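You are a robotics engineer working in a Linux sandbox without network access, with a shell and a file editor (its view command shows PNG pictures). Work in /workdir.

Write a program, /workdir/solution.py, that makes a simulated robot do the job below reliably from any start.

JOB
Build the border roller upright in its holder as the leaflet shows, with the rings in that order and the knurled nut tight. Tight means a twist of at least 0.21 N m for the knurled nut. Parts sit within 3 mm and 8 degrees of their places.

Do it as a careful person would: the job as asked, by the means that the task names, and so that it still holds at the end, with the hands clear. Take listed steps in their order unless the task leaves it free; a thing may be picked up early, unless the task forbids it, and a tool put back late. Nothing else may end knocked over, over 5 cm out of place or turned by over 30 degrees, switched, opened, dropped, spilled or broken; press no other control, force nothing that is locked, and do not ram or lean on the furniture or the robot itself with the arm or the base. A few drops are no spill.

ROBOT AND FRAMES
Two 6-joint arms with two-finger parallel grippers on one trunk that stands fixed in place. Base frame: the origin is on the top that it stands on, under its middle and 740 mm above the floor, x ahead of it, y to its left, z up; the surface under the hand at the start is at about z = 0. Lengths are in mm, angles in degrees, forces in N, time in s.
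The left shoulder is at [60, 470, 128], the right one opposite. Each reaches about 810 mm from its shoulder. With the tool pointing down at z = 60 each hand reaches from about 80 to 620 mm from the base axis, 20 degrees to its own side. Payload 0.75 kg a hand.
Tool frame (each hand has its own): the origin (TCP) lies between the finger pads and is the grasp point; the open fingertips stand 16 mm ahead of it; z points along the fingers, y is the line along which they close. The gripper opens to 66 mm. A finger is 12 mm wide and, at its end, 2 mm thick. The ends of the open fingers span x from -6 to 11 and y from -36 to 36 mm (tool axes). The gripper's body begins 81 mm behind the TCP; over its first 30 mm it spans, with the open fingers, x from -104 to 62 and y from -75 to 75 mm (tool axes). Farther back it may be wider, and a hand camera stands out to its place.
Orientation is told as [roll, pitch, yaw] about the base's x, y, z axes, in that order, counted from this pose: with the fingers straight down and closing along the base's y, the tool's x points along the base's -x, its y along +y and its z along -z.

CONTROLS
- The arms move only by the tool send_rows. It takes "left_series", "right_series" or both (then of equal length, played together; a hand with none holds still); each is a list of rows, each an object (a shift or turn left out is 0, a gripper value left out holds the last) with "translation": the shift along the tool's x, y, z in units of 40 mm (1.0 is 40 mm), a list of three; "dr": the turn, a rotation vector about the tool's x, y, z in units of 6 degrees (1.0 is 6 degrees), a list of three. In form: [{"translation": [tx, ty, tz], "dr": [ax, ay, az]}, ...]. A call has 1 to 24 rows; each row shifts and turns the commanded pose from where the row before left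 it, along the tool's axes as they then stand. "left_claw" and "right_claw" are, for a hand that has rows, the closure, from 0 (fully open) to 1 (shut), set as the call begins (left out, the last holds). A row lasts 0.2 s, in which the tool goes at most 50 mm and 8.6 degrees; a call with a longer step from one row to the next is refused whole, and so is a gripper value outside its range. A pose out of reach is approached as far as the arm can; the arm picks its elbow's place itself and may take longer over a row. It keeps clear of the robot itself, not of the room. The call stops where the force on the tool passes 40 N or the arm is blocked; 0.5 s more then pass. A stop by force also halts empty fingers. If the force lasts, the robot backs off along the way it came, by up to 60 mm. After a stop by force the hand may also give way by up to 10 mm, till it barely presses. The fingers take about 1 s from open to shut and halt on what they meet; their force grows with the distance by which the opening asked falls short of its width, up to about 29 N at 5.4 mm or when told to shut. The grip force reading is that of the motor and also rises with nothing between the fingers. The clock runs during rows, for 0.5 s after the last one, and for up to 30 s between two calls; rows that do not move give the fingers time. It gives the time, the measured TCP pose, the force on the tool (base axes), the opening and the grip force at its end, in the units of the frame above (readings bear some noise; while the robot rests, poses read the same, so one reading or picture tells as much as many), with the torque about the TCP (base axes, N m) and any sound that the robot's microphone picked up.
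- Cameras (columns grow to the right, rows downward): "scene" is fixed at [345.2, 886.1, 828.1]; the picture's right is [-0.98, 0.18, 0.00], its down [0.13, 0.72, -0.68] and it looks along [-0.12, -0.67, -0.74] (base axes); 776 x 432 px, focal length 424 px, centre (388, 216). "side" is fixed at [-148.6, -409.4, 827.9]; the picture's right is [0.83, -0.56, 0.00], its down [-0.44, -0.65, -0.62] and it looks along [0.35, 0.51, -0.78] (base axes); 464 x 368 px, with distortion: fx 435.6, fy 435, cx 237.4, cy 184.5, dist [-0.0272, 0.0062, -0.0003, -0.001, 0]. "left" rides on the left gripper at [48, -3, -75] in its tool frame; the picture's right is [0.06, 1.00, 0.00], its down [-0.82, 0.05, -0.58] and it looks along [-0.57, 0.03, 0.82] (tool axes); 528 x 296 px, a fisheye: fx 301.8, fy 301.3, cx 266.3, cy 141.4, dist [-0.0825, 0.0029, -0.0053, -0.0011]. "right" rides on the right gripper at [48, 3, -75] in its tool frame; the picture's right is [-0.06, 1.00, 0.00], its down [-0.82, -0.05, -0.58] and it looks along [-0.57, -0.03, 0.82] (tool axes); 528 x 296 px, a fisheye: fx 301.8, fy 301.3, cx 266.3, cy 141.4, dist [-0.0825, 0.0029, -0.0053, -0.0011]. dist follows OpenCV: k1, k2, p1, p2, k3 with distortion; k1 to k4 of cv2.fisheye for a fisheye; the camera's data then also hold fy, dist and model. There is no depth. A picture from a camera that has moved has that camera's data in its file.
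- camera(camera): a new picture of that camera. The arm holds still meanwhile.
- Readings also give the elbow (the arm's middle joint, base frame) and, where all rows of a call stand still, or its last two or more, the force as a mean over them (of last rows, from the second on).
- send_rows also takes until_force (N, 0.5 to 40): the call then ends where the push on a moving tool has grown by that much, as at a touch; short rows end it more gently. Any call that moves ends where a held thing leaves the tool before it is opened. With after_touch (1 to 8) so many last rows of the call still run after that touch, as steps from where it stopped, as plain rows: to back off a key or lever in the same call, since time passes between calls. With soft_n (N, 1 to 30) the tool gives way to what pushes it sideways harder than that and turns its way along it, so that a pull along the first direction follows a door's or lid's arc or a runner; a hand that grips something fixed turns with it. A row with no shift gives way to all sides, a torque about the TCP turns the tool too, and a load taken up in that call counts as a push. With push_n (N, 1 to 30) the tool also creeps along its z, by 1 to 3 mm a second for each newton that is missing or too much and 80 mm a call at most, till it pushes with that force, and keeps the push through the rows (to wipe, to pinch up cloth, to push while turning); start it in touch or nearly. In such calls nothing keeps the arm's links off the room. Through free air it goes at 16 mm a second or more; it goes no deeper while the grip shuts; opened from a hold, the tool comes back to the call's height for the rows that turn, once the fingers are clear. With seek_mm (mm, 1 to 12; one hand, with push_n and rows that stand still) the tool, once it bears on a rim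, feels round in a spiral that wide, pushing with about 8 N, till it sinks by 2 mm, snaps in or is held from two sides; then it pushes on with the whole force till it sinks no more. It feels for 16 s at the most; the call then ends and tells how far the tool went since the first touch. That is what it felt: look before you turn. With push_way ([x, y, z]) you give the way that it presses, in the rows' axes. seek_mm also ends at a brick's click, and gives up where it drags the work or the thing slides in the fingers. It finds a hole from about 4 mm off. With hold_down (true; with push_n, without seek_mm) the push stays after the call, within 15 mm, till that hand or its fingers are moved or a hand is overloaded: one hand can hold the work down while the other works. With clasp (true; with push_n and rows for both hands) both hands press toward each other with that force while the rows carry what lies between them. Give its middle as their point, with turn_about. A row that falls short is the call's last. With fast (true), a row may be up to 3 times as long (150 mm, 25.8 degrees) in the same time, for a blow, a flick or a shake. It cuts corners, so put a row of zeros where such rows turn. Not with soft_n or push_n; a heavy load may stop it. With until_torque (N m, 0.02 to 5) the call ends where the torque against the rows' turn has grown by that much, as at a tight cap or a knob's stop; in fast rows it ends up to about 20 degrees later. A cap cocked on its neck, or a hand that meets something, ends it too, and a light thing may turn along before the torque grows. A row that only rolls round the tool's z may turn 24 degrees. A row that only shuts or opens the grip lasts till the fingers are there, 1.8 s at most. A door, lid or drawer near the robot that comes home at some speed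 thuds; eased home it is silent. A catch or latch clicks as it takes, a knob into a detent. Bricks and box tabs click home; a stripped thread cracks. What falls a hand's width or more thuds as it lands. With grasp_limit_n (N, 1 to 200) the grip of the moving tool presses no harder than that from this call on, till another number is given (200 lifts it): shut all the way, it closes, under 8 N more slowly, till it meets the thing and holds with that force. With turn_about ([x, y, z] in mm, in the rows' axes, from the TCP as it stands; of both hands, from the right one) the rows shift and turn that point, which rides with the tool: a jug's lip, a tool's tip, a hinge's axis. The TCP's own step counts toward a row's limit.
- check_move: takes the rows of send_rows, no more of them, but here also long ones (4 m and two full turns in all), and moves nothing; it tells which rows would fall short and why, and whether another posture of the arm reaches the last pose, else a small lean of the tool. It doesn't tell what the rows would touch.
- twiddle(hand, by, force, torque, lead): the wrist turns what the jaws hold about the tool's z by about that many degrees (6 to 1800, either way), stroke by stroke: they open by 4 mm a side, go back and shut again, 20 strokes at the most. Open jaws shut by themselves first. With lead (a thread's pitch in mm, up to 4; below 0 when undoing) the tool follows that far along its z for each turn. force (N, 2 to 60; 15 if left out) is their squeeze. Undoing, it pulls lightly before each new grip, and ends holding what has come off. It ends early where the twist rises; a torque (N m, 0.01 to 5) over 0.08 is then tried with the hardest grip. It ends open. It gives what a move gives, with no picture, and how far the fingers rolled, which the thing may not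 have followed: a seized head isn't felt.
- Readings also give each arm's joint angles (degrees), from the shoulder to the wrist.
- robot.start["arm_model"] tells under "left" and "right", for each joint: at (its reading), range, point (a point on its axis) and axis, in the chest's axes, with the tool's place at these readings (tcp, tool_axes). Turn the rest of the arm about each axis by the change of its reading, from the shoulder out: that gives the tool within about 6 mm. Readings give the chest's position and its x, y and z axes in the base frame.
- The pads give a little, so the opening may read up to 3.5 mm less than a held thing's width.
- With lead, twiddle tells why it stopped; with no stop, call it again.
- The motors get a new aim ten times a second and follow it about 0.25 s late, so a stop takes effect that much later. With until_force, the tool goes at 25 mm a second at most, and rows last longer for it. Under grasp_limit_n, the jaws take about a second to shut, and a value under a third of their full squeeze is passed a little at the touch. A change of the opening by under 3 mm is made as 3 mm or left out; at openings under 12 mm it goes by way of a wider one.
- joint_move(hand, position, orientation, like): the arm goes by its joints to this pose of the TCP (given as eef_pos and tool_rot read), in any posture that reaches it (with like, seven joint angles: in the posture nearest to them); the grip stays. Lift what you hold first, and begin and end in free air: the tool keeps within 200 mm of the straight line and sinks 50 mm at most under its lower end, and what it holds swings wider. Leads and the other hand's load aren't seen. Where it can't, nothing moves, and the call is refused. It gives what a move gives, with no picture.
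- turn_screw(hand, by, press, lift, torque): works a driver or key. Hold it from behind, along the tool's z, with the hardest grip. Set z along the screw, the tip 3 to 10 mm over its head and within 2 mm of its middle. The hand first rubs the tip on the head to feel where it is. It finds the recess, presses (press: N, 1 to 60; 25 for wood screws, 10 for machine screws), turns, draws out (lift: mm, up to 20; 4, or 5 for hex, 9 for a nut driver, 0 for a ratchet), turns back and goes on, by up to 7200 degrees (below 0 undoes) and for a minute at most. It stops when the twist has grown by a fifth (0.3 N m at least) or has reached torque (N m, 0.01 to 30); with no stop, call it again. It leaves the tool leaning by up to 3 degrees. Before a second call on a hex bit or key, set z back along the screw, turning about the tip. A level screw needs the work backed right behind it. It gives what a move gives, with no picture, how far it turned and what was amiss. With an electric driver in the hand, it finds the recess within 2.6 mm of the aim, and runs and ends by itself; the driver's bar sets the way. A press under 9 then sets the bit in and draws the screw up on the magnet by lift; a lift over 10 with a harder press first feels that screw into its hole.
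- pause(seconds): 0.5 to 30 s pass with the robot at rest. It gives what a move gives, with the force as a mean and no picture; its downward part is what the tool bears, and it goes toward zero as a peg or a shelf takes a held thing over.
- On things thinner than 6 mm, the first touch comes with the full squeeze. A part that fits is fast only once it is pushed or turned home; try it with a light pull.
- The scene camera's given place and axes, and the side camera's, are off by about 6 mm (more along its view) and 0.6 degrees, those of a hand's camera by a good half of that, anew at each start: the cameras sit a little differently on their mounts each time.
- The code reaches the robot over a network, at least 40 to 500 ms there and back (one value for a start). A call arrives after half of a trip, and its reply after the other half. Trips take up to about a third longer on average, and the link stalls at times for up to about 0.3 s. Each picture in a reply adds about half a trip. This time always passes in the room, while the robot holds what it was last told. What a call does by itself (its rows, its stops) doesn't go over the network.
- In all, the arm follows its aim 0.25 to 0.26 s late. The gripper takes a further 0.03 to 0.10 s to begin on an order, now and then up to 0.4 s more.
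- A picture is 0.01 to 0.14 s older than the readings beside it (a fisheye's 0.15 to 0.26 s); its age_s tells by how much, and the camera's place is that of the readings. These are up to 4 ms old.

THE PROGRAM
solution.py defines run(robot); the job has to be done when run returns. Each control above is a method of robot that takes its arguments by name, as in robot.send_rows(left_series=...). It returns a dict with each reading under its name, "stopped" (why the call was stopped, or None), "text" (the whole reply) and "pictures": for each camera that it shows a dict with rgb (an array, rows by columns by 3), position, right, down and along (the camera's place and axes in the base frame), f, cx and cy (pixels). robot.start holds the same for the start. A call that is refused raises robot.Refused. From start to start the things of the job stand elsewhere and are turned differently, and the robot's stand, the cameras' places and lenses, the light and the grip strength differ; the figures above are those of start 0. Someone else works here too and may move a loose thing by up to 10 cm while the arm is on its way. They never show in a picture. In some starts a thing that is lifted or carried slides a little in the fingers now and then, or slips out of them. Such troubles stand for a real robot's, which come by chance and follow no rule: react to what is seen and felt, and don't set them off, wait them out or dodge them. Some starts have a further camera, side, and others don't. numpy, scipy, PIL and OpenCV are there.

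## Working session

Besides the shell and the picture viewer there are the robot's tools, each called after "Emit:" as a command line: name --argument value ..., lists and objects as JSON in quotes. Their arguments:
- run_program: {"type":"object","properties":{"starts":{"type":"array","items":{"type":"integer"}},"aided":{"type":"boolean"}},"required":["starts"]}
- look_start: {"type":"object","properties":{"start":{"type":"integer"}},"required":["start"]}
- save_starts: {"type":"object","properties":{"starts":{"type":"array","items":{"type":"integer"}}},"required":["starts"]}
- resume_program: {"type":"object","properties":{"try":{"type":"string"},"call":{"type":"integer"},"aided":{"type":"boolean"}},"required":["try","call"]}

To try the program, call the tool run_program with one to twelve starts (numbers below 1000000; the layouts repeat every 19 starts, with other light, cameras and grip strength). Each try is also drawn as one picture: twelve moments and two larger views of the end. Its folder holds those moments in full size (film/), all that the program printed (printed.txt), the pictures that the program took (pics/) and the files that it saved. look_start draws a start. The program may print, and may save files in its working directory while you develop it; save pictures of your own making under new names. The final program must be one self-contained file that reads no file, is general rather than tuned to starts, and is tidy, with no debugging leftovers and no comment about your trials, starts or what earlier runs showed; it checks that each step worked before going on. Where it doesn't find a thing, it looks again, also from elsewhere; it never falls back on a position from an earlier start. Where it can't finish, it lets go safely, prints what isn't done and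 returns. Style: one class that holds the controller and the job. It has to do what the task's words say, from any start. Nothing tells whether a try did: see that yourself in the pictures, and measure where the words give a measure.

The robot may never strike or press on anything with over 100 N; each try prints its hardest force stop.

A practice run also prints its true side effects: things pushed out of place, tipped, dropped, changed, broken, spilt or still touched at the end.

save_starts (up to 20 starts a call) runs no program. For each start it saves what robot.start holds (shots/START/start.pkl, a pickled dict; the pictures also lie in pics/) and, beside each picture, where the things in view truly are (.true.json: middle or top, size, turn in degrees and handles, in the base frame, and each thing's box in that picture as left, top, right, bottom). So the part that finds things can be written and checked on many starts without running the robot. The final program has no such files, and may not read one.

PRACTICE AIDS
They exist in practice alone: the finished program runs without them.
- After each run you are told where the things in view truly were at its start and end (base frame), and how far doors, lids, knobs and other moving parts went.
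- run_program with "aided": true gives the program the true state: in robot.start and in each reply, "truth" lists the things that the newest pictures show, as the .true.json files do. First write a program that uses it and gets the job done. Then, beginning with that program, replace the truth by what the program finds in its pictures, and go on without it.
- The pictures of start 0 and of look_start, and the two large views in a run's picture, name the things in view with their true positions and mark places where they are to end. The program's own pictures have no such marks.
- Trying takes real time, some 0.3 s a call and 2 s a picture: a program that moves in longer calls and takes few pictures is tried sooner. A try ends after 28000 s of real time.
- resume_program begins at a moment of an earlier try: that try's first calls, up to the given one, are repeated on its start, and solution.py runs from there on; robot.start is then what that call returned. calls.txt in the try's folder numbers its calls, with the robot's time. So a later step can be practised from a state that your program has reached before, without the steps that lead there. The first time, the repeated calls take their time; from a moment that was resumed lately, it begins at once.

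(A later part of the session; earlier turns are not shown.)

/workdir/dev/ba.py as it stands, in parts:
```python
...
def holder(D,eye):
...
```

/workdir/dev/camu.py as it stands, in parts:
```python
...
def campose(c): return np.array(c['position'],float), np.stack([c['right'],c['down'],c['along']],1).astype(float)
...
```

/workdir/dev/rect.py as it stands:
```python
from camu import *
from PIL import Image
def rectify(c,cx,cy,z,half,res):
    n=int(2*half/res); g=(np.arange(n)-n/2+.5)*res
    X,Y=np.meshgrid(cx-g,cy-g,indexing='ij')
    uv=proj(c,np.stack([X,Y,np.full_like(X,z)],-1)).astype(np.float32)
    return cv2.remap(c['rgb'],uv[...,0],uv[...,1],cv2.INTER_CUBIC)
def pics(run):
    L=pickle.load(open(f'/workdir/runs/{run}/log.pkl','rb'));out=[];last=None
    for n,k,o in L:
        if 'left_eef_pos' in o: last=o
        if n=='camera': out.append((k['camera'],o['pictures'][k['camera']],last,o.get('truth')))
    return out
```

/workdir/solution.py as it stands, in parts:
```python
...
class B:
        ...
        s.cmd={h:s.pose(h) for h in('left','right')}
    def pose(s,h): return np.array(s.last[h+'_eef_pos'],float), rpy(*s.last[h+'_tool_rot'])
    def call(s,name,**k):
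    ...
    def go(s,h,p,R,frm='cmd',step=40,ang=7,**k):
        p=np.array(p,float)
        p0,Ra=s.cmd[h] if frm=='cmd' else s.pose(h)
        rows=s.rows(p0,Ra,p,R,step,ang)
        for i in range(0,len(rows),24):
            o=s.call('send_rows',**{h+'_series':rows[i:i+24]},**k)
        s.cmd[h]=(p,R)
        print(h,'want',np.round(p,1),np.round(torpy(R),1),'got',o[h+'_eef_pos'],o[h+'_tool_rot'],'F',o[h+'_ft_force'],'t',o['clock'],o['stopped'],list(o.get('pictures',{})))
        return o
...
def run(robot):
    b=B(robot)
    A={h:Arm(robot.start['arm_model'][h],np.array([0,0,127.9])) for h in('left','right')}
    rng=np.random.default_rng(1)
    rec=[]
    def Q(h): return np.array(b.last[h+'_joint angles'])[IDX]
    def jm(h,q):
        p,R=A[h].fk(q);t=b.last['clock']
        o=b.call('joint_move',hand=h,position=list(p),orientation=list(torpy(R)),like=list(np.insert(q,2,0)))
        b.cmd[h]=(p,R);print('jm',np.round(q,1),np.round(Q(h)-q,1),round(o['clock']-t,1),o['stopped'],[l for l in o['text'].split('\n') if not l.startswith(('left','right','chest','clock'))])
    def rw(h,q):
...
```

View /tmp/m.png

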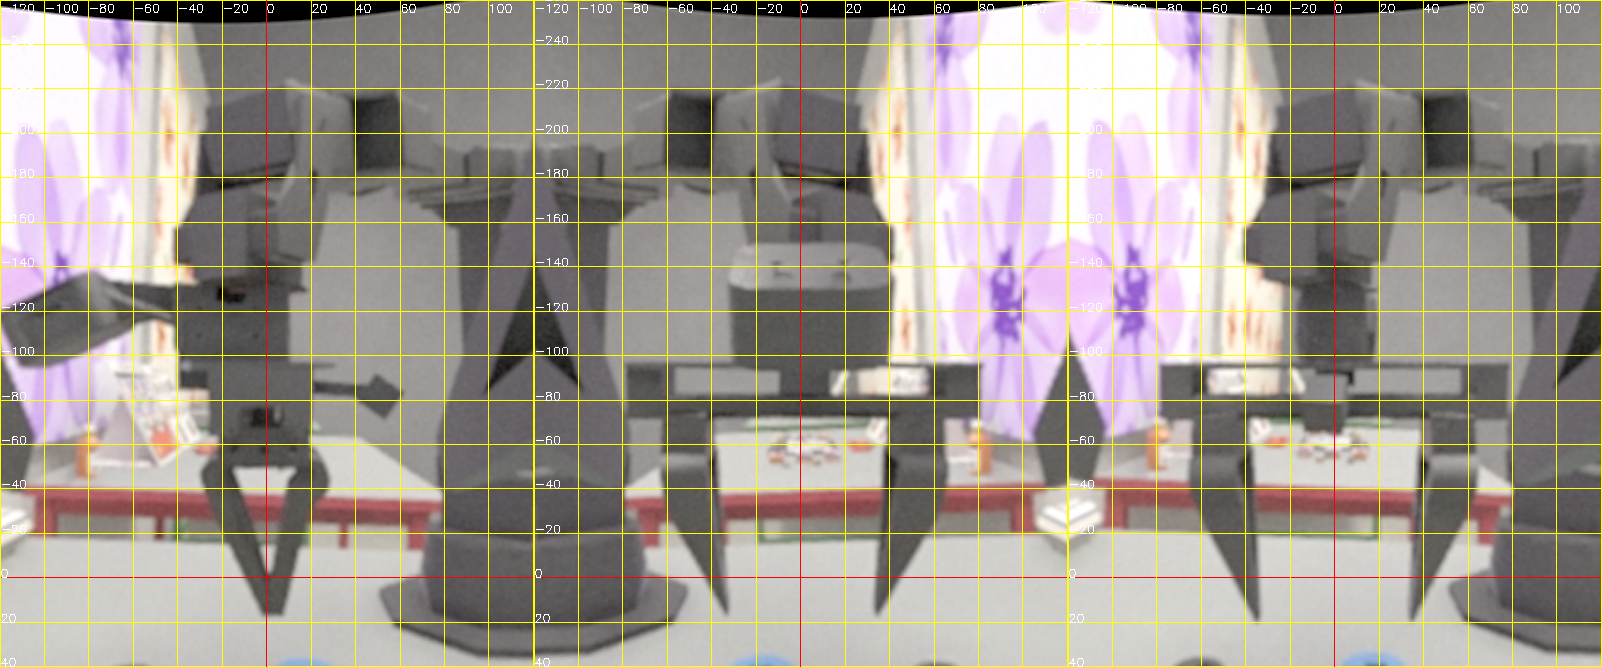

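```bash
mkdir -p /workdir/src && cd /workdir/src && cat > p0_geom.py <<'EOF'
"""Builds the border roller on its spindle in the holder, as the leaflet shows.

The hand cameras survey the table, and views of the holder calibrate both arms.
Every part is looked at again before it is gripped, measured in the fingers,
threaded on the spindle and checked there.  Lengths are in mm, angles in degrees.
"""
from itertools import product
from types import SimpleNamespace

import cv2
import numpy as np
from scipy.ndimage import maximum_filter
from scipy.optimize import least_squares
from scipy.spatial.transform import Rotation

UP = np.array([0.0, 0.0, 1.0])
DOWN = np.diag([-1.0, 1.0, -1.0])  # the tool's axes with the fingers straight down

# The arms.
UPPER_ARM, FOREARM, HAND, CRANK = 305.85, 300.0, 199.74, 11.227
JOINT_LOW = np.array([-170.0, -95.0, 21.0, -168.0, 14.0, -168.0])
JOINT_HIGH = np.array([170.0, 66.0, 168.0, 168.0, 121.0, 168.0])
PARKED = np.array([0.0, -35.0, 105.0, 0.0, 105.0, 0.0])
SURVEY = np.array([
    [-10, 0, 70, 0, 100, 160], [30, -15, 85, 0, 100, 160], [30, -15, 85, 0, 115, 45],
    [50, 15, 55, 0, 115, 0], [50, 0, 70, 0, 115, -45], [50, 0, 70, 0, 100, -160],
    [30, -15, 85, 0, 100, -160], [40, 0, 70, 0, 115, 0], [0, -15, 85, 0, 115, 45]], float)
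FULL_OPENING, FINGERTIP = 66.0, 16.0

# Balls (x, y, z, radius) that fill a finger, from its pad outward, and the gripper's body.
FINGER_BALLS = np.array([
    [1, 2, 12, 4], [5, 2, 12, 4], [2, 4, 2, 8], [-6, 8, -12, 9], [8, 8, -12, 9], [-12, 13, -28, 12],
    [12, 13, -28, 12], [-14, 18, -46, 16], [14, 18, -46, 16], [-7, 18, -64, 15], [7, 18, -64, 15]], float)
BODY_BALLS = np.array(
    [[x, y, -85, 14] for x in (-8, 8) for y in range(-66, 67, 22)]
    + [[52, 0, -82, 14], [32, 0, -87, 10], [-50, 0, -122, 15], [-12, 0, -115, 34], [-12, 0, -155, 38]]
    + [[x, y, -116, 25] for x in (-102, -78) for y in (-8, 8)], float)


def turn(axis, angle):
    """Rotation matrices about the x, y or z axis (0, 1, 2), for any array of angles."""
    angle = np.radians(angle)
    i, j = (axis + 1) % 3, (axis + 2) % 3
    out = np.zeros(np.shape(angle) + (3, 3))
    out[..., axis, axis] = 1
    out[..., i, i] = out[..., j, j] = np.cos(angle)
    out[..., j, i] = np.sin(angle)
    out[..., i, j] = -np.sin(angle)
    return out


def from_vector(vector):
    return Rotation.from_rotvec(vector, degrees=True).as_matrix()


def to_vector(axes):
    return Rotation.from_matrix(axes).as_rotvec(degrees=True)


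def apply(axes, vector):
    return np.einsum("...ij,...j->...i", axes, vector)


def norm(vector):
    return np.linalg.norm(vector, axis=-1)


def unit(vector):
    return vector / (norm(vector)[..., None] + 1e-12)


def heading(vector):
    return np.degrees(np.arctan2(vector[..., 1], vector[..., 0]))


def wrap(angle, period=360.0):
    return (angle + period / 2) % period - period / 2


def lean(axis):
    """The angle between a unit vector and the vertical."""
    return np.degrees(np.arccos(np.clip(np.abs(axis[..., 2]), 0, 1)))


def forward(side, joints):
    """The TCP (from the shoulder), the tool's axes and the elbow for these joint angles."""
    swing, shoulder, elbow, roll, pitch, spin = np.moveaxis(joints, -1, 0)
    plane = turn(2, side * swing)
    forearm = plane @ turn(1, shoulder + elbow)
    axes = forearm @ turn(2, side * roll) @ turn(1, pitch) @ turn(2, side * spin)
    bend = UPPER_ARM * (plane @ turn(1, shoulder + CRANK))[..., 2]
    return bend + FOREARM * forearm[..., 2] + HAND * axes[..., 2], axes, bend


def inverse(side, tcp, axes):
    """Joint angles for a TCP given from the shoulder; the arm is stretched where it is too far."""
    wrist = tcp - HAND * axes[..., 2]
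    span = norm(wrist)
    rise = np.degrees(np.arccos(wrist[..., 2] / span))
    spread = (UPPER_ARM ** 2 - FOREARM ** 2) / span
    upper = rise - np.degrees(np.arccos(np.clip((span + spread) / (2 * UPPER_ARM), -1, 1)))
    lower = rise + np.degrees(np.arccos(np.clip((span - spread) / (2 * FOREARM), -1, 1)))
    local = turn(1, -lower) @ turn(2, -heading(wrist)) @ axes
    return np.stack([
        side * heading(wrist), upper - CRANK, lower - upper + CRANK, side * heading(local[..., 2]),
        np.degrees(np.arccos(np.clip(local[..., 2, 2], -1, 1))),
        side * np.degrees(np.arctan2(local[..., 2, 1], -local[..., 2, 0]))], -1)


def within_limits(joints):
    return ((joints >= JOINT_LOW) & (joints <= JOINT_HIGH)).all(-1)


def typical_lag(joints):
    """How far each joint rests from its command, after moving down (row 0) or up (row 1) its range."""
    reach = UPPER_ARM * np.sin(np.radians(joints[1] + CRANK)) + FOREARM * np.sin(np.radians(joints[1] + joints[2]))
    return np.array([[0.15, 0.0036 * reach + 0.1, 0.9, 0.2, 0.2, 0.2],
                     [-0.15, 0.0012 * reach - 0.35, 0.05, -0.2, -0.2, -0.2]])


def eased(length, step):
    """Fractions of a way that starts and ends gently, in strides of at most `step`."""
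    count = int(np.ceil(length / step)) + 2
    strides = np.minimum(np.minimum(np.arange(count), np.arange(count)[::-1]) + 1, 3)
    return np.cumsum(strides) / strides.sum()


def rows_between(tcp, axes, goal, goal_axes):
    """Rows of send_rows that lead straight from one commanded pose to the next."""
    twist = to_vector(axes.T @ goal_axes)
    count = int(max(norm(goal - tcp) // 48, norm(twist) // 8.3)) + 1
    return [{"translation": ((axes @ from_vector(twist * i / count)).T @ (goal - tcp) / count / 40).tolist(),
             "dr": (twist / count / 6).tolist()} for i in range(count)]


def post(place, radius, top):
    """Distance function of an upright cylinder that stands on the table."""
    def distance(points):
        out, over = norm(points[..., :2] - place[:2]) - radius, points[..., 2] - top
        return np.where((out > 0) & (over > 0), np.hypot(out, over), np.maximum(out, over))
    return distance


def rod(start, end, radius):
    """Distance function of a rod with round ends."""
    def distance(points):
        along = np.clip((points - start) @ (end - start) / norm(end - start) ** 2, 0, 1)
        return norm(points - start - along[..., None] * (end - start)) - radius
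    return distance


def slab(middle, axes, half):
    """Distance function of a box."""
    def distance(points):
        out = np.abs((points - middle) @ axes) - half
        return norm(np.maximum(out, 0)) + np.minimum(out.max(-1), 0)
    return distance
EOF
cat > p3_motion.py <<'EOF'


class RollerBuilder:
    """The controller of both arms and the job."""

    def __init__(self, robot):
        self.robot = robot
        self.arms = [self.describe_arm(name, side) for name, side in (("left", -1), ("right", 1))]
        self.now = None
        self.take_readings(robot.start)
        self.holder = None
        self.fixtures = []
        self.loose = []

    def describe_arm(self, name, side):
        """An arm's state: `aim` is its command, and `fit` its calibration (see `camera_pose`)."""
        start = self.robot.start
        picture = start["pictures"][name]
        axes = Rotation.from_euler("xyz", start[name + "_tool_rot"], degrees=True).as_matrix() @ DOWN
        return SimpleNamespace(
            name=name, side=side, shoulder=np.add(start["chest position"], start["arm_model"][name]["point"][1]),
            lens={key: picture[key] for key in ("f", "fy", "cx", "cy", "dist")},
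            mount=axes.T @ np.stack([picture["right"], picture["down"], picture["along"]], 1),
            fit=np.zeros(15), aim=None, rising=np.zeros(6, int), extra_lag=np.zeros((2, 6)),
            read=None, opening=FULL_OPENING, load=np.zeros((0, 4)), sight=None)

    # ---------------------------------------------------------------- moving

    def take_readings(self, reply):
        self.now = reply
        for arm in self.arms:
            axes = Rotation.from_euler("xyz", reply[arm.name + "_tool_rot"], degrees=True).as_matrix() @ DOWN
            arm.read = inverse(arm.side, reply[arm.name + "_eef_pos"] - arm.shoulder, axes)
            arm.opening = reply[arm.name + "_opening"]
        return reply

    def send(self, arm, rows, claw=None, **options):
        if claw is not None:
            options[arm.name + "_claw"] = float(np.clip(claw, 0, 1))
        return self.take_readings(self.robot.send_rows(**{arm.name + "_series": rows}, **options))

    @staticmethod
    def joints(arm):
        """The arm's calibrated joint angles."""
        return arm.read + arm.fit[:6]

    def pose(self, arm, joints=None):
        """The true TCP and tool axes, now or at the given calibrated joint angles."""
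        tcp, axes, _ = forward(arm.side, self.joints(arm) if joints is None else joints)
        return tcp + arm.shoulder + arm.fit[6:9], axes

    @staticmethod
    def solve(arm, tcp, axes):
        return inverse(arm.side, tcp - arm.shoulder - arm.fit[6:9], axes)

    @staticmethod
    def lag(arm, read):
        return (typical_lag(read) + arm.extra_lag)[arm.rising, np.arange(6)]

    def synchronise(self, arm):
        """Gives the arm an absolute command where it stands, so that its command is known again."""
        aim = arm.read - typical_lag(arm.read).mean(0)
        tcp, axes, _ = forward(arm.side, aim)
        self.take_readings(self.robot.joint_move(
            hand=arm.name, position=(tcp + arm.shoulder).tolist(), like=np.insert(aim, 2, 0).tolist(),
            orientation=Rotation.from_matrix(axes @ DOWN).as_euler("xyz", degrees=True).tolist()))
        arm.aim = aim

    def follow(self, arm, path, learn=True, **options):
        """Runs through calibrated joint angles, leading each joint by its friction; tells why it stopped, if so."""
        began = last = arm.read
        aims = []
        for read in path - arm.fit[:6]:
            moving = np.abs(read - last) > 0.02
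            arm.rising = np.where(moving, read > last, arm.rising).astype(int)
            last = np.where(moving, read, last)
            if not aims and len(path) > 1:
                aims.append(began - self.lag(arm, began))
            aims.append(read - self.lag(arm, read))
        tcps, axes, _ = forward(arm.side, np.array([arm.aim] + aims))
        rows = [row for i in range(len(aims)) for row in rows_between(tcps[i], axes[i], tcps[i + 1], axes[i + 1])]
        for first in range(0, len(rows), 24):
            stopped = self.send(arm, rows[first:first + 24], **options)["stopped"]
            if stopped:
                arm.aim = arm.read - self.lag(arm, arm.read)
                return stopped
        arm.aim = aims[-1]
        if learn:
            miss = np.clip(arm.read - (path[-1] - arm.fit[:6]), -0.5, 0.5)
            arm.extra_lag[arm.rising, np.arange(6)] += miss
            arm.extra_lag = np.clip(arm.extra_lag, -1.2, 1.2)
        return None

    def line(self, arm, tcp, axes, step=12.0, **options):
        """Moves the tool straight to a true pose."""
        start, start_axes = self.pose(arm)
        twist = to_vector(start_axes.T @ axes)
        share = eased(max(norm(tcp - start), 5 * norm(twist)), step)[:, None]
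        return self.follow(arm, self.solve(arm, start + share * (tcp - start), start_axes @ from_vector(share * twist)),
                           **options)

    def settle(self, arm, tcp, axes, tolerance=0.5):
        """Works off what friction left over, in free air; gives the distance that remains."""
        goal = self.solve(arm, tcp, axes)
        for _ in range(6):
            if norm(self.pose(arm)[0] - tcp) < tolerance and np.abs(goal - self.joints(arm)).max() < 0.7:
                break
            now = self.joints(arm)
            self.follow(arm, np.where(np.abs(goal - now) > [0.025, 0.025, 0.04, 0.06, 0.06, 0.3], goal, now)[None])
        return norm(self.pose(arm)[0] - tcp)

    def set_opening(self, arm, width, **options):
        return self.send(arm, [{}], claw=1 - width / FULL_OPENING, **options)

    # ---------------------------------------------------------------- keeping clear

    def balls(self, arm, joints, opening, load):
        """Middles and radii of balls that fill the fingers, the hand, what it holds and the forearm."""
        finger = FINGER_BALLS + [0, opening / 2, 0, 0]
        local = np.vstack([finger, finger * [1, -1, 1, 1], BODY_BALLS, load])
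        tcp, axes, elbow = forward(arm.side, joints)
        wrist = tcp - HAND * axes[..., 2]
        link = wrist[..., None, :] + np.linspace(0, 1, 6)[:, None] * (elbow - wrist)[..., None, :]
        middles = np.concatenate([tcp[..., None, :] + local[:, :3] @ np.swapaxes(axes, -1, -2), link], -2)
        return middles + arm.shoulder + arm.fit[6:9], np.r_[local[:, 3], np.full(6, 52.0)]

    def obstacles(self, arm, spare=()):
        """Distance functions of all that the arm has to keep clear of, but for the things in `spare`."""
        other = self.arms[arm is self.arms[0]]
        tcp, axes, elbow = forward(other.side, self.joints(other))
        tcp, elbow = tcp + other.shoulder, elbow + other.shoulder
        out = [post(np.array([-5.0, 0.0]), 55, 1000), rod(tcp - 110 * axes[:, 2], tcp - HAND * axes[:, 2], 130),
               rod(tcp - HAND * axes[:, 2], elbow, 60), rod(elbow, other.shoulder, 60)]
        for shoulder in (arm.shoulder, other.shoulder):
            out += [post(shoulder, 105, 10), post(shoulder, 75, 170)]
        for thing in self.fixtures + self.loose:
            if not any(thing is skipped for skipped in spare):
                out += thing.solids
        return out

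    def clearance(self, arm, joints, opening=None, load=None, spare=(), floor=0.0):
        """The least distance to the room in each posture; below zero for postures that the arm lacks."""
        out = np.full(len(joints), -100.0)
        usable = within_limits(joints - arm.fit[:6])
        middles, radii = self.balls(arm, joints[usable], arm.opening if opening is None else opening,
                                    arm.load if load is None else load)
        distance = middles[..., 2] - floor
        for solid in self.obstacles(arm, spare):
            distance = np.minimum(distance, solid(middles))
        out[usable] = (distance - radii).min(-1)
        return out

    def raised(self, arm, joints, height):
        """The posture with the TCP lifted to a height, and drawn in as far as that needs."""
        tcp, axes, _ = forward(arm.side, joints)
        wrist = tcp - HAND * axes[:, 2] + max(height - tcp[2] - arm.shoulder[2], 0) * UP
        wrist[:2] *= min(1, np.sqrt(max(590 ** 2 - wrist[2] ** 2, 1)) / norm(wrist[:2]))
        return np.clip(inverse(arm.side, wrist + HAND * axes[:, 2], axes), JOINT_LOW + 5, JOINT_HIGH - 5)

    def strides(self, arm, start, goal, step):
        tcps, axes, _ = forward(arm.side, np.linspace(start, goal, 9))
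        twist = norm(to_vector(np.swapaxes(axes[:-1], 1, 2) @ axes[1:])).sum()
        share = eased(max(norm(np.diff(tcps, axis=0)).sum(), 5.5 * twist), step)
        return start + share[:, None] * (goal - start)

    def route(self, arm, goal):
        """Corners of a clear way through the joints to a posture, or None."""
        start = np.clip(self.joints(arm), JOINT_LOW + arm.fit[:6] + 0.01, JOINT_HIGH + arm.fit[:6] - 0.01)
        ends = np.array([start, goal])
        slack = np.minimum(self.clearance(arm, ends) - 2, 25)
        tcps = self.pose(arm, ends)[0]
        ways = [[]] + [[self.raised(arm, start, low), self.raised(arm, goal, high)]
                       for low, high in sorted(product((110, 170, 240, 310, 380), repeat=2), key=sum)]
        ways += [[way[0], PARKED + (way[0] + way[1]) / 2 * [1, 0, 0, 0, 0, 1], way[1]] for way in ways[1:]]
        for way in ways:
            corners = [start] + way + [goal]
            path = np.vstack([self.strides(arm, a, b, 14) for a, b in zip(corners, corners[1:])])
            gone = norm(self.pose(arm, path)[0][:, None] - tcps)
            if (self.clearance(arm, path) >= np.minimum((slack + 0.15 * gone).min(1), 25)).all():
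                return corners
        return None

    def travel(self, arm, goal, step=40.0):
        """Goes to a posture by a clear way; tells whether it got there."""
        for _ in range(2):
            corners = self.route(arm, goal)
            if corners is None:
                return False
            stopped = self.follow(arm, np.vstack([self.strides(arm, a, b, step) for a, b in zip(corners, corners[1:])
                                                  if b is goal or np.abs(b - a).max() > 0.1]))
            if not stopped and np.abs(self.joints(arm) - goal).max() < 2.5:
                return True
            self.synchronise(arm)
        return False
EOF
cat > ../dev/build.py <<'EOF'
import sys,glob,os
# build.py [tail.py] : concatenates the pieces into solution.py
src='/workdir/src/'
parts=sorted(glob.glob(src+'p[0-8]*.py'))
txt=''.join(open(p).read() for p in parts)
open('/workdir/dev/core.py','w').write(txt)
if len(sys.argv)>1:
    txt+='\n\n'+open('/workdir/dev/log.py').read()+'\n\n'+''.join(open(a).read() for a in sys.argv[1:])
else: txt+=open(src+'p9_run.py').read()
open('/workdir/solution.py','w').write(txt)
compile(txt,'solution.py','exec');print(len(txt.split('\n')),'lines')
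EOF
cat > ../dev/log.py <<'EOF'
import pickle,time
np.set_printoptions(precision=2,suppress=True,linewidth=200)
class Logged:
    def __init__(s,robot):
        s.r=robot;s.start=robot.start;s.Refused=robot.Refused;s.log=[];s.truth=robot.start.get('truth');s.notes=[]
    def __getattr__(s,name):
        def f(**k):
            o=getattr(s.r,name)(**k)
            if o.get('truth'): s.truth=o['truth']
            s.log.append((name,k,o));return o
        return f
    def save(s,**extra):
        pickle.dump(dict(start=s.start,log=s.log,**extra),open('log.pkl','wb'))
EOF
cd ../dev; python3 - <<'EOF'
from camu import *
for s in (0,6):
    st=start(s)
    import glob
    for f in glob.glob(f'/workdir/shots/{s}/pics/*scene.true.json'):
        for t in json.load(open(f))['things']:
            if t['name'] in('leaflet','spindle','spindle block'): print(t)
    for h in('left','right'):
        from scipy.spatial.transform import Rotation as Rot
        R=Rot.from_euler('xyz',st[h+'_tool_rot'],degrees=True).as_matrix()@np.diag([-1,1,-1]);p,Rc=campose(st['pictures'][h])
        print(np.round((R.T@Rc).T,4).tolist(),np.round(R.T@(p-st[h+'_eef_pos']),1))
EOF
```

```text
{'name': 'spindle', 'centre': [196.0, 83.0, 79.0], 'size': [30.0, 30.0, 157.0], 'yaw': 65.0, 'tilt': 0, 'foot_top_z': [0.0, 157.0], 'box': [382, 161, 393, 209]}
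{'name': 'spindle block', 'centre': [360.0, 300.0, 16.0], 'size': [70.0, 70.0, 32.0], 'yaw': -90.0, 'tilt': 0, 'foot_top_z': [0.0, 32.0], 'box': [318, 258, 352, 295]}
{'name': 'leaflet', 'centre': [575.0, 213.0, 133.0], 'size': [420.0, 193.0, 265.0], 'yaw': -91.0, 'tilt': 0, 'foot_top_z': [0.0, 265.0], 'box': [160, 124, 283, 351]}
[[0.0579, 0.9983, 0.0015], [-0.817, 0.0482, -0.5747], [-0.5738, 0.032, 0.8184]] [ 48.1  -3.3 -73.9]
[[-0.0617, 0.9981, 0.0022], [-0.8165, -0.0493, -0.5751], [-0.5739, -0.0372, 0.818]] [ 49.    1.8 -74.4]
{'name': 'spindle', 'centre': [305.0, -158.0, 17.0], 'size': [30.0, 30.0, 157.0], 'yaw': -90.0, 'tilt': 90, 'foot_top_z': [2.0, 32.0], 'box': [311, 178, 332, 215]}
{'name': 'spindle block', 'centre': [410.0, 150.0, 16.0], 'size': [70.0, 70.0, 32.0], 'yaw': -90.0, 'tilt': 0, 'foot_top_z': [0.0, 32.0], 'box': [284, 265, 327, 307]}
{'name': 'leaflet', 'centre': [631.0, 33.0, 133.0], 'size': [420.0, 193.0, 265.0], 'yaw': -101.0, 'tilt': 0, 'foot_top_z': [0.0, 265.0], 'box': [104, 121, 243, 361]}
[[0.0585, 0.9983, -0.0007], [-0.8171, 0.0476, -0.5745], [-0.5735, 0.0342, 0.8185]] [ 47.5  -2.9 -74.1]
[[-0.0603, 0.9982, -0.0015], [-0.8166, -0.0501, -0.575], [-0.574, -0.0334, 0.8182]] [ 47.3   1.4 -74.4]
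```

```bash
cd /workdir/dev; python3 build.py /dev/null; python3 - <<'EOF'
from rect import *
from core import *
np.set_printoptions(precision=2,suppress=True,linewidth=200)
M={'left':np.array([[0.0596, 0.9982, 0.0002], [-0.8166, 0.0489, -0.5751], [-0.5741, 0.0341, 0.8181]]).T,'right':np.array([[-0.0601, 0.9982, 0.0002], [-0.8167, -0.049, -0.5749], [-0.5739, -0.0347, 0.8182]]).T}
for run in('003_start0','005_start10'):
  for h,c,rd,_ in pics(run):
    if h not in M: continue
    R=Rotation.from_euler('xyz',rd[h+'_tool_rot'],degrees=True).as_matrix()@DOWN;p,Rc=campose(c);s=-1 if h=='left' else 1
    Rt=Rc@M[h].T
    q=inverse(s,rd[h+'_eef_pos']-np.array([60,-470*s,128]),R)
    print(h,to_vector(R.T@Rt),p-Rt@[48,3*s,-74.5]-rd[h+'_eef_pos'],q-np.delete(rd[h+'_joint angles'],2))
EOF
```

```text
369 lines
left [0.1  0.17 0.09] [-0.11 -0.84 -1.14] [ 0.04 -0.07 -0.01 -0.03  0.02  0.06]
left [0.04 0.01 0.14] [ 0.28 -0.92 -0.78] [-0.06 -0.06  0.04  0.04 -0.08  0.05]
left [ 0.05 -0.1   0.13] [ 0.33 -0.24 -0.49] [-0.04  0.01  0.02  0.02 -0.01  0.04]
left [0.17 0.08 0.13] [ 0.07 -0.38 -1.09] [ 0.01  0.02 -0.1  -0.05 -0.01  0.12]
left [0.06 0.1  0.12] [ 0.04 -0.83 -0.33] [-0.03  0.05  0.03  0.   -0.03 -0.  ]
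left [0.13 0.05 0.13] [-0.01 -0.59 -1.03] [-0.03 -0.04 -0.07 -0.04 -0.05  0.07]
left [ 0.04 -0.08  0.25] [ 0.13 -0.72 -0.47] [-0.01 -0.02  0.03  0.02 -0.07  0.05]
left [ 0.03 -0.16 -0.15] [ 0.13 -0.55 -0.32] [-0.05  0.    0.08  0.24 -0.01 -0.2 ]
left [ 0.12 -0.11 -0.09] [-0.23 -0.2  -1.  ] [-0.05  0.04  0.01  0.09  0.09 -0.08]
left [0.06 0.01 0.1 ] [ 0.31 -0.33 -0.68] [-0.01  0.03 -0.01  0.36 -0.04 -0.32]
right [0.1  0.07 0.15] [-0.43 -1.29 -0.64] [ 0.05 -0.08 -0.    0.01 -0.1   0.  ]
right [-0.02  0.16  0.08] [-1.01 -1.17  0.37] [ 0.04  0.01 -0.   -0.03 -0.05  0.12]
right [ 0.07 -0.08 -0.  ] [-0.75 -1.39 -0.28] [ 0.05 -0.01  0.03 -0.05 -0.1   0.11]
right [-0.07  0.04  0.04] [-0.94  1.13  0.02] [ 0.02  0.01  0.11  0.1  -0.15 -0.09]
right [-0.05  0.03  0.04] [-1.01  1.13 -0.06] [ 0.02 -0.05  0.06  0.09 -0.05 -0.08]
left [-0.04  0.03 -0.04] [-0.65  0.16 -0.73] [-0.02 -0.02 -0.01 -0.03 -0.03 -0.04]
right [-0.03 -0.02  0.04] [-1.08  0.84 -0.19] [ 0.08  0.05 -0.02 -0.   -0.04  0.06]
right [-0.01  0.05  0.04] [-1.06  0.74 -0.24] [-0.03 -0.02  0.05  0.15  0.04 -0.06]
right [-0.09  0.01  0.03] [-1.14  0.94 -0.18] [-0.01 -0.02  0.04  0.08 -0.06  0.01]
```

```bash
cd /workdir/src && cat > p4_see.py <<'EOF'

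    # ---------------------------------------------------------------- looking

    def viewpoints(self, arm, target, distances, pitches=(0, 20, 35), rolls=(0,), row=115):
        """Postures in which the hand camera has the target between the open fingers."""
        yaw, pitch, roll, distance = np.array(list(product(range(0, 360, 15), pitches, rolls, distances)), float).T
        axes = turn(2, yaw) @ turn(1, pitch) @ turn(0, roll) @ DOWN
        gaze = arm.mount @ pixel_rays(arm.lens, np.array([arm.lens["cx"], row]))
        return self.solve(arm, target - apply(axes, LENS_PLACE * [1, arm.side, 1] + distance[:, None] * gaze), axes)

    def calibration_postures(self, arm, count):
        """Views of the holder from above anything that may stand near it, with the wrist in very different postures."""
        options = self.viewpoints(arm, self.holder.place, (270, 310, 360), (-10, 5, 20, 35, 50, 65), (-25, 0, 25))
        options = options[self.clearance(arm, options, floor=170) > 20]
        chosen = [options[np.argmin(norm(options - self.joints(arm)))]]
        while len(chosen) < count:
            apart = norm((options[:, None] - chosen) * [2, 2, 2, 1.5, 1.5, 0.6]).min(1)
            chosen.append(options[np.argmax(apart)])
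        return sorted(chosen, key=lambda joints: joints[5])
EOF
cat > p1_cam.py <<'EOF'


# ------------------------------------------------------------------ cameras

LENS_PLACE = np.array([48.0, 3.0, -74.5])  # on the right hand; the left one is its mirror image


def bend_angle(lens, angle):
    square = angle * angle
    k1, k2, k3, k4 = lens["dist"]
    return 1 + square * (k1 + square * (k2 + square * (k3 + square * k4)))


def to_pixels(lens, points):
    """Pixels of points given in a fisheye camera's axes."""
    out = np.maximum(norm(points[..., :2]), 1e-9)
    angle = np.minimum(np.arctan2(out, points[..., 2]), 1.35)
    scale = angle * bend_angle(lens, angle) / out
    return points[..., :2] * scale[..., None] * [lens["f"], lens["fy"]] + [lens["cx"], lens["cy"]]


def pixel_rays(lens, pixels):
    flat = (pixels - [lens["cx"], lens["cy"]]) / [lens["f"], lens["fy"]]
    angle = norm(flat)
    for _ in range(10):
        angle = norm(flat) / bend_angle(lens, angle)
    return np.concatenate([unit(flat) * np.sin(angle)[..., None], np.cos(angle)[..., None]], -1)
EOF
cat > ../dev/t1.py <<'EOF'
def run(robot):
    L=Logged(robot);b=RollerBuilder(L);t0=time.time()
    T={}
    def grab():
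        for t in L.truth or []: T[(t['name'],tuple(t['centre']))]=t
    grab();shots=[]
    def shoot(arm,tag):
        b.send(arm,[{}]);o=L.camera(camera=arm.name);grab()
        shots.append(dict(hand=arm.name,tag=tag,pic=o['pictures'][arm.name],read=arm.read.copy(),now={k:v for k,v in b.now.items() if k!='pictures'}))
    def go(arm,q):
        t=time.time();ok=b.travel(arm,q);print(arm.name,ok,q,b.joints(arm)-q,round(b.now['clock']),round(time.time()-t,1));return ok
    for arm in b.arms: b.synchronise(arm)
    tall=SimpleNamespace(solids=[slab(np.array([400.,0,0]),np.eye(3),np.array([400,700,170.])),slab(np.array([700.,0,0]),np.eye(3),np.array([230,700,265.]))])
    b.fixtures=[tall]
    for arm in b.arms[::-1]: go(arm,PARKED)
    for arm in b.arms:
        for q in SURVEY:
            if go(arm,q): shoot(arm,'survey')
        go(arm,PARKED)
    blk=[t for t in T.values() if t['name']=='spindle block'][0];lf=[t for t in T.values() if t['name']=='leaflet'][0]
    b.holder=SimpleNamespace(place=np.array(blk['centre'])-[80,150,-5])
    tall.solids[1]=slab(np.array(lf['centre']),turn(2,lf['yaw']),np.array(lf['size'])/2)
    for arm in b.arms:
        for q in b.calibration_postures(arm,7):
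            if go(arm,q): shoot(arm,'holder')
        go(arm,PARKED)
    pickle.dump(dict(start=robot.start,shots=shots,truth=list(T.values())),open('data.pkl','wb'))
    print('real',time.time()-t0,len(L.log),len(shots))
EOF
cd ../dev; python3 build.py t1.py
```

```text
443 lines
```

Emit:
run_program --starts '[0,12]' --aided true

```text
start 0: the program ran to its end; ended at 182 s after 110 calls; force stops 0; side effects: none; picture: runs/006_start0/film.png
truly, at the start (base frame, mm): spindle middle [196.0, 83.0, 79.0], turned 65.0 degrees; end disc middle [270.0, 19.0, 5.0], turned 150.0 degrees; dot ring middle [203.0, 258.0, 8.0], turned -29.0 degrees; spacer middle [514.0, -47.0, 5.0], turned 154.0 degrees; diamond ring middle [521.0, -121.0, 8.0], turned -112.0 degrees; spacer middle [416.0, 412.0, 5.0], turned -1.0 degrees; bar ring middle [151.0, -198.0, 8.0], turned 150.0 degrees; spacer middle [178.0, 589.0, 5.0], turned -79.0 degrees; cross ring middle [397.0, 205.0, 8.0], turned -103.0 degrees; end disc middle [245.0, -78.0, 5.0], turned -172.0 degrees; knurled nut middle [326.0, -118.0, 6.0], turned 175.0 degrees; spindle block middle [360.0, 300.0, 16.0], turned -90.0 degrees; leaflet middle [575.0, 213.0, 133.0], turned -91.0 degrees; sealed dye bottle middle [650.0, -250.0, 55.0], turned -93.0 degrees; sealed dye bottle middle [638.0, -315.0, 55.0], turned -92.0 degrees; sealed dye bottle middle [650.0, -380.0, 55.0], turned -84.0 degrees
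truly, at the end (base frame, mm): spindle middle [196.0, 83.0, 79.0], turned 65.0 degrees; end disc middle [270.0, 19.0, 5.0], turned 150.0 degrees; dot ring middle [203.0, 258.0, 8.0], turned -29.0 degrees; spacer middle [514.0, -47.0, 5.0], turned 154.0 degrees; diamond ring middle [521.0, -121.0, 8.0], turned -112.0 degrees; spacer middle [416.0, 412.0, 5.0], turned -1.0 degrees; bar ring middle [151.0, -198.0, 8.0], turned 150.0 degrees; spacer middle [178.0, 589.0, 5.0], turned -79.0 degrees; cross ring middle [397.0, 205.0, 8.0], turned -103.0 degrees; end disc middle [245.0, -78.0, 5.0], turned -172.0 degrees; knurled nut middle [326.0, -118.0, 6.0], turned 175.0 degrees; spindle block middle [360.0, 300.0, 16.0], turned -90.0 degrees
0.  70.   0. 100. 160.] [ 0.52 -0.12  0.19 -0.24 -0.25  0.16] 60 4.1
right True [ 30. -15.  85.   0. 100. 160.] [ 0.38  0.06  0.23 -0.35  0.07  0.87] 64 1.5
right True [ 30. -15.  85.   0. 115.  45.] [-0.07 -0.14 -0.52  0.23 -0.03  0.04] 69 2.7
right True [ 50.  15.  55.   0. 115.   0.] [-0.34 -0.12  0.81  0.11 -0.38 -0.  ] 73 1.7
right True [ 50.   0.  70.   0. 115. -45.] [ 0.09  0.26 -0.27  0.08  0.45  0.15] 77 1.5
right True [  50.    0.   70.    0.  100. -160.] [ 0.12 -0.1   0.33 -0.24  0.16  0.01] 82 2.5
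right True [  30.  -15.   85.    0.  100. -160.] [-0.2  -0.29  0.28  0.06 -0.19 -0.48] 85 1.2
right True [ 40.   0.  70.   0. 115.   0.] [-0.14  0.2   0.16  0.08 -0.56 -0.31] 91 4.8
right True [  0. -15.  85.   0. 115.  45.] [ 0.07  0.24 -0.21  0.07  0.26 -0.13] 96 2.1
right True [  0. -35. 105.   0. 105.   0.] [-0.29 -0.07 -0.12  0.08 -0.    0.23] 99 1.5
left True [  49.84   26.91   43.78   -1.75  104.6  -160.67] [-0.24 -0.28  0.61 -0.05 -0.42  0.25] 107 4.7
left True [  52.73  -51.95  139.08   -8.29   38.97 -150.27] [-0.34  0.21  0.07  0.85  0.34 -0.72] 111 1.7
left True [ 101.6   -25.19  124.05  -55.26   71.01 -112.18] [ 0.31  0.35 -0.77  0.34 -0.02  0.52] 114 1.5
left True [ 27.47 -19.87 109.96  24.88  95.52  -0.22] [ 0.12 -0.2  -0.05 -0.7   0.16 -0.08] 123 5.3
left True [ 76.22  39.23  30.14  -7.8  117.66 133.02] [ 0.15  0.08 -0.37 -0.21  0.25  0.21] 128 2.3
left True [ 86.87  -8.39  99.07 -19.06  72.08 151.13] [-0.33  0.14  0.03  0.18 -0.07 -0.03] 131 1.3
left True [ 46.85 -38.06 136.66  18.4   33.52 155.95] [ 0.23 -0.    0.1  -0.68 -0.16  0.37] 136 1.9
left True [  0. -35. 105.   0. 105.   0.] [-0.57 -0.22  0.49  0.13 -0.17 -0.23] 142 2.8
right True [  57.89   47.69   22.01   13.36   81.55 -155.15] [ 0.28  1.56 -2.12 -0.47  0.68  0.35] 149 4.5
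right True [  69.43    2.65   97.07  -14.64   26.95 -142.62] [-0.06  0.76 -0.65 -0.13  0.12  0.73] 152 1.2
right True [69.51 19.04 64.04  0.95 86.96 -5.46] [-0.13 -0.56  0.72  0.14 -0.35 -0.13] 159 3.6
right True [47.8  25.11 63.99 52.62 75.1  82.64] [ 0.38  0.1  -0.4  -0.33 -0.51 -0.36] 165 2.5
right True [ 64.77  43.75  26.52  14.49  77.77 155.76] [ 0.03 -0.97  2.44  0.06 -0.88  0.07] 169 1.5
right True [ 58.42   6.39  92.28  28.55  31.53 163.98] [ 0.    0.16  0.16  0.61  0.13 -0.15] 172 1.4
right True [ 79.99  21.91  60.43 -11.23  56.98 165.63] [0.08 0.44 0.08 0.03 0.46 0.9 ] 176 1.4
right True [  0. -35. 105.   0. 105.   0.] [-0.34 -0.69  0.44  0.15  0.05 -0.5 ] 182 2.6
real 136.42885994911194 110 32

start 12: the program ran to its end; ended at 176 s after 109 calls; force stops 0; side effects: none; picture: runs/006_start12/film.png
truly, at the start (base frame, mm): spindle middle [132.0, 182.0, 79.0], turned 32.0 degrees; end disc middle [107.0, -285.0, 5.0], turned -111.0 degrees; dot ring middle [304.0, 61.0, 8.0], turned 80.0 degrees; spacer middle [247.0, -394.0, 5.0], turned 78.0 degrees; diamond ring middle [267.0, -205.0, 8.0], turned 72.0 degrees; spacer middle [434.0, -62.0, 5.0], turned -120.0 degrees; bar ring middle [555.0, -346.0, 8.0], turned -16.0 degrees; spacer middle [110.0, -56.0, 5.0], turned -61.0 degrees; cross ring middle [305.0, 292.0, 8.0], turned -29.0 degrees; end disc middle [232.0, -74.0, 5.0], turned -28.0 degrees; knurled nut middle [339.0, -177.0, 6.0], turned -93.0 degrees; spindle block middle [410.0, 50.0, 16.0], turned -90.0 degrees; leaflet middle [583.0, -40.0, 133.0], turned -88.0 degrees
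truly, at the end (base frame, mm): spindle middle [132.0, 182.0, 79.0], turned 32.0 degrees; end disc middle [107.0, -285.0, 5.0], turned -111.0 degrees; dot ring middle [304.0, 61.0, 8.0], turned 80.0 degrees; spacer middle [247.0, -394.0, 5.0], turned 78.0 degrees; diamond ring middle [267.0, -205.0, 8.0], turned 72.0 degrees; spacer middle [434.0, -62.0, 5.0], turned -120.0 degrees; bar ring middle [555.0, -346.0, 8.0], turned -16.0 degrees; spacer middle [110.0, -56.0, 5.0], turned -61.0 degrees; cross ring middle [305.0, 292.0, 8.0], turned -29.0 degrees; end disc middle [232.0, -74.0, 5.0], turned -28.0 degrees; knurled nut middle [339.0, -177.0, 6.0], turned -93.0 degrees
0.  70.   0. 100. 160.] [-0.1   0.06  0.04  0.24  0.06 -0.17] 58 4.0
right True [ 30. -15.  85.   0. 100. 160.] [-0.38 -0.01  0.13  0.02 -0.42  0.23] 62 1.5
right True [ 30. -15.  85.   0. 115.  45.] [ 0.51  0.17 -0.22 -0.14 -0.    0.05] 67 2.5
right True [ 50.  15.  55.   0. 115.   0.] [-0.1  -0.09 -0.01 -0.2   0.2   0.12] 71 1.7
right True [ 50.   0.  70.   0. 115. -45.] [ 0.11  0.11 -0.27 -0.08 -0.11 -0.02] 75 1.4
right True [  50.    0.   70.    0.  100. -160.] [ 0.07  0.18 -0.23  0.22  0.49  0.06] 80 2.5
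right True [  30.  -15.   85.    0.  100. -160.] [ 0.64 -0.57  0.56 -0.1  -0.42  0.51] 83 1.1
right True [ 40.   0.  70.   0. 115.   0.] [-0.2  -0.16  0.35 -0.05  0.21 -0.52] 89 2.9
right True [  0. -15.  85.   0. 115.  45.] [-0.38  0.35 -0.62  0.3   0.08 -0.07] 93 4.7
right True [  0. -35. 105.   0. 105.   0.] [ 0.48 -0.08  0.11 -0.23  0.08  0.22] 97 1.6
left True [  75.02    1.04   98.16  -26.93   30.35 -166.16] [-0.42  0.27 -0.28  0.91  0.27 -0.47] 106 5.1
left True [  82.24   33.06   42.06  -30.1    75.15 -164.78] [ 0.17 -0.16  0.24 -0.31 -0.17  0.45] 108 1.1
left True [ 60.86  13.63  72.03   2.44  84.65 -14.16] [ 0.28  0.36 -0.22 -0.26  0.41  0.09] 116 4.3
left True [47.17 32.52 42.99 41.16 93.38 76.87] [-0.07 -0.07 -0.06 -0.29 -0.3  -0.08] 121 2.4
left True [ 81.5   41.32  25.81 -10.83  89.68 125.44] [ 0.15  0.96 -1.72 -0.03  0.67 -0.41] 124 1.5
left True [ 47.97   4.49  94.76  40.    36.91 148.21] [-0.07 -0.05  0.33  0.64 -0.53 -0.01] 129 2.1
left True [ 72.21  13.6   72.87  -5.39  51.76 156.93] [-0.17 -0.66  0.89  0.29 -0.04  0.27] 132 1.5
left True [  0. -35. 105.   0. 105.   0.] [ 0.33 -0.16 -0.32 -0.09 -0.02  0.9 ] 138 2.4
right True [  78.56  -28.45  126.42  -43.82   42.18 -142.  ] [-0.34  0.13 -0.11  0.26  0.39 -0.19] 146 4.9
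right True [  78.15   40.99   27.88  -45.6   113.6  -127.04] [ 0.05 -0.16 -0.37 -0.06 -0.03 -0.25] 150 1.7
right True [ 83.09   3.66  87.32 -41.11  98.57 -47.76] [-0.17 -0.01  0.19  0.1  -0.63 -0.02] 154 1.6
right True [31.33 -7.04 97.59 25.16 93.46  3.08] [ 0.03  0.29 -0.42 -0.45  0.37  0.49] 159 2.4
right True [ 36.1   23.75  51.6   36.35 107.04  91.35] [ 0.01 -0.15  0.38  0.07  0.01 -0.1 ] 163 1.8
right True [ 58.25 -35.04 130.64   0.68  30.04 159.64] [-0.06 -0.17  0.27  0.2   0.19  0.1 ] 167 1.8
right True [ 78.83  24.96  54.43 -23.54  90.55 167.61] [ 0.14 -0.15  0.64  0.01 -0.51  0.27] 171 1.5
right True [  0. -35. 105.   0. 105.   0.] [ 0.35  0.01 -0.18  0.19  0.47  0.3 ] 176 2.2
real 127.96907114982605 109 32
```

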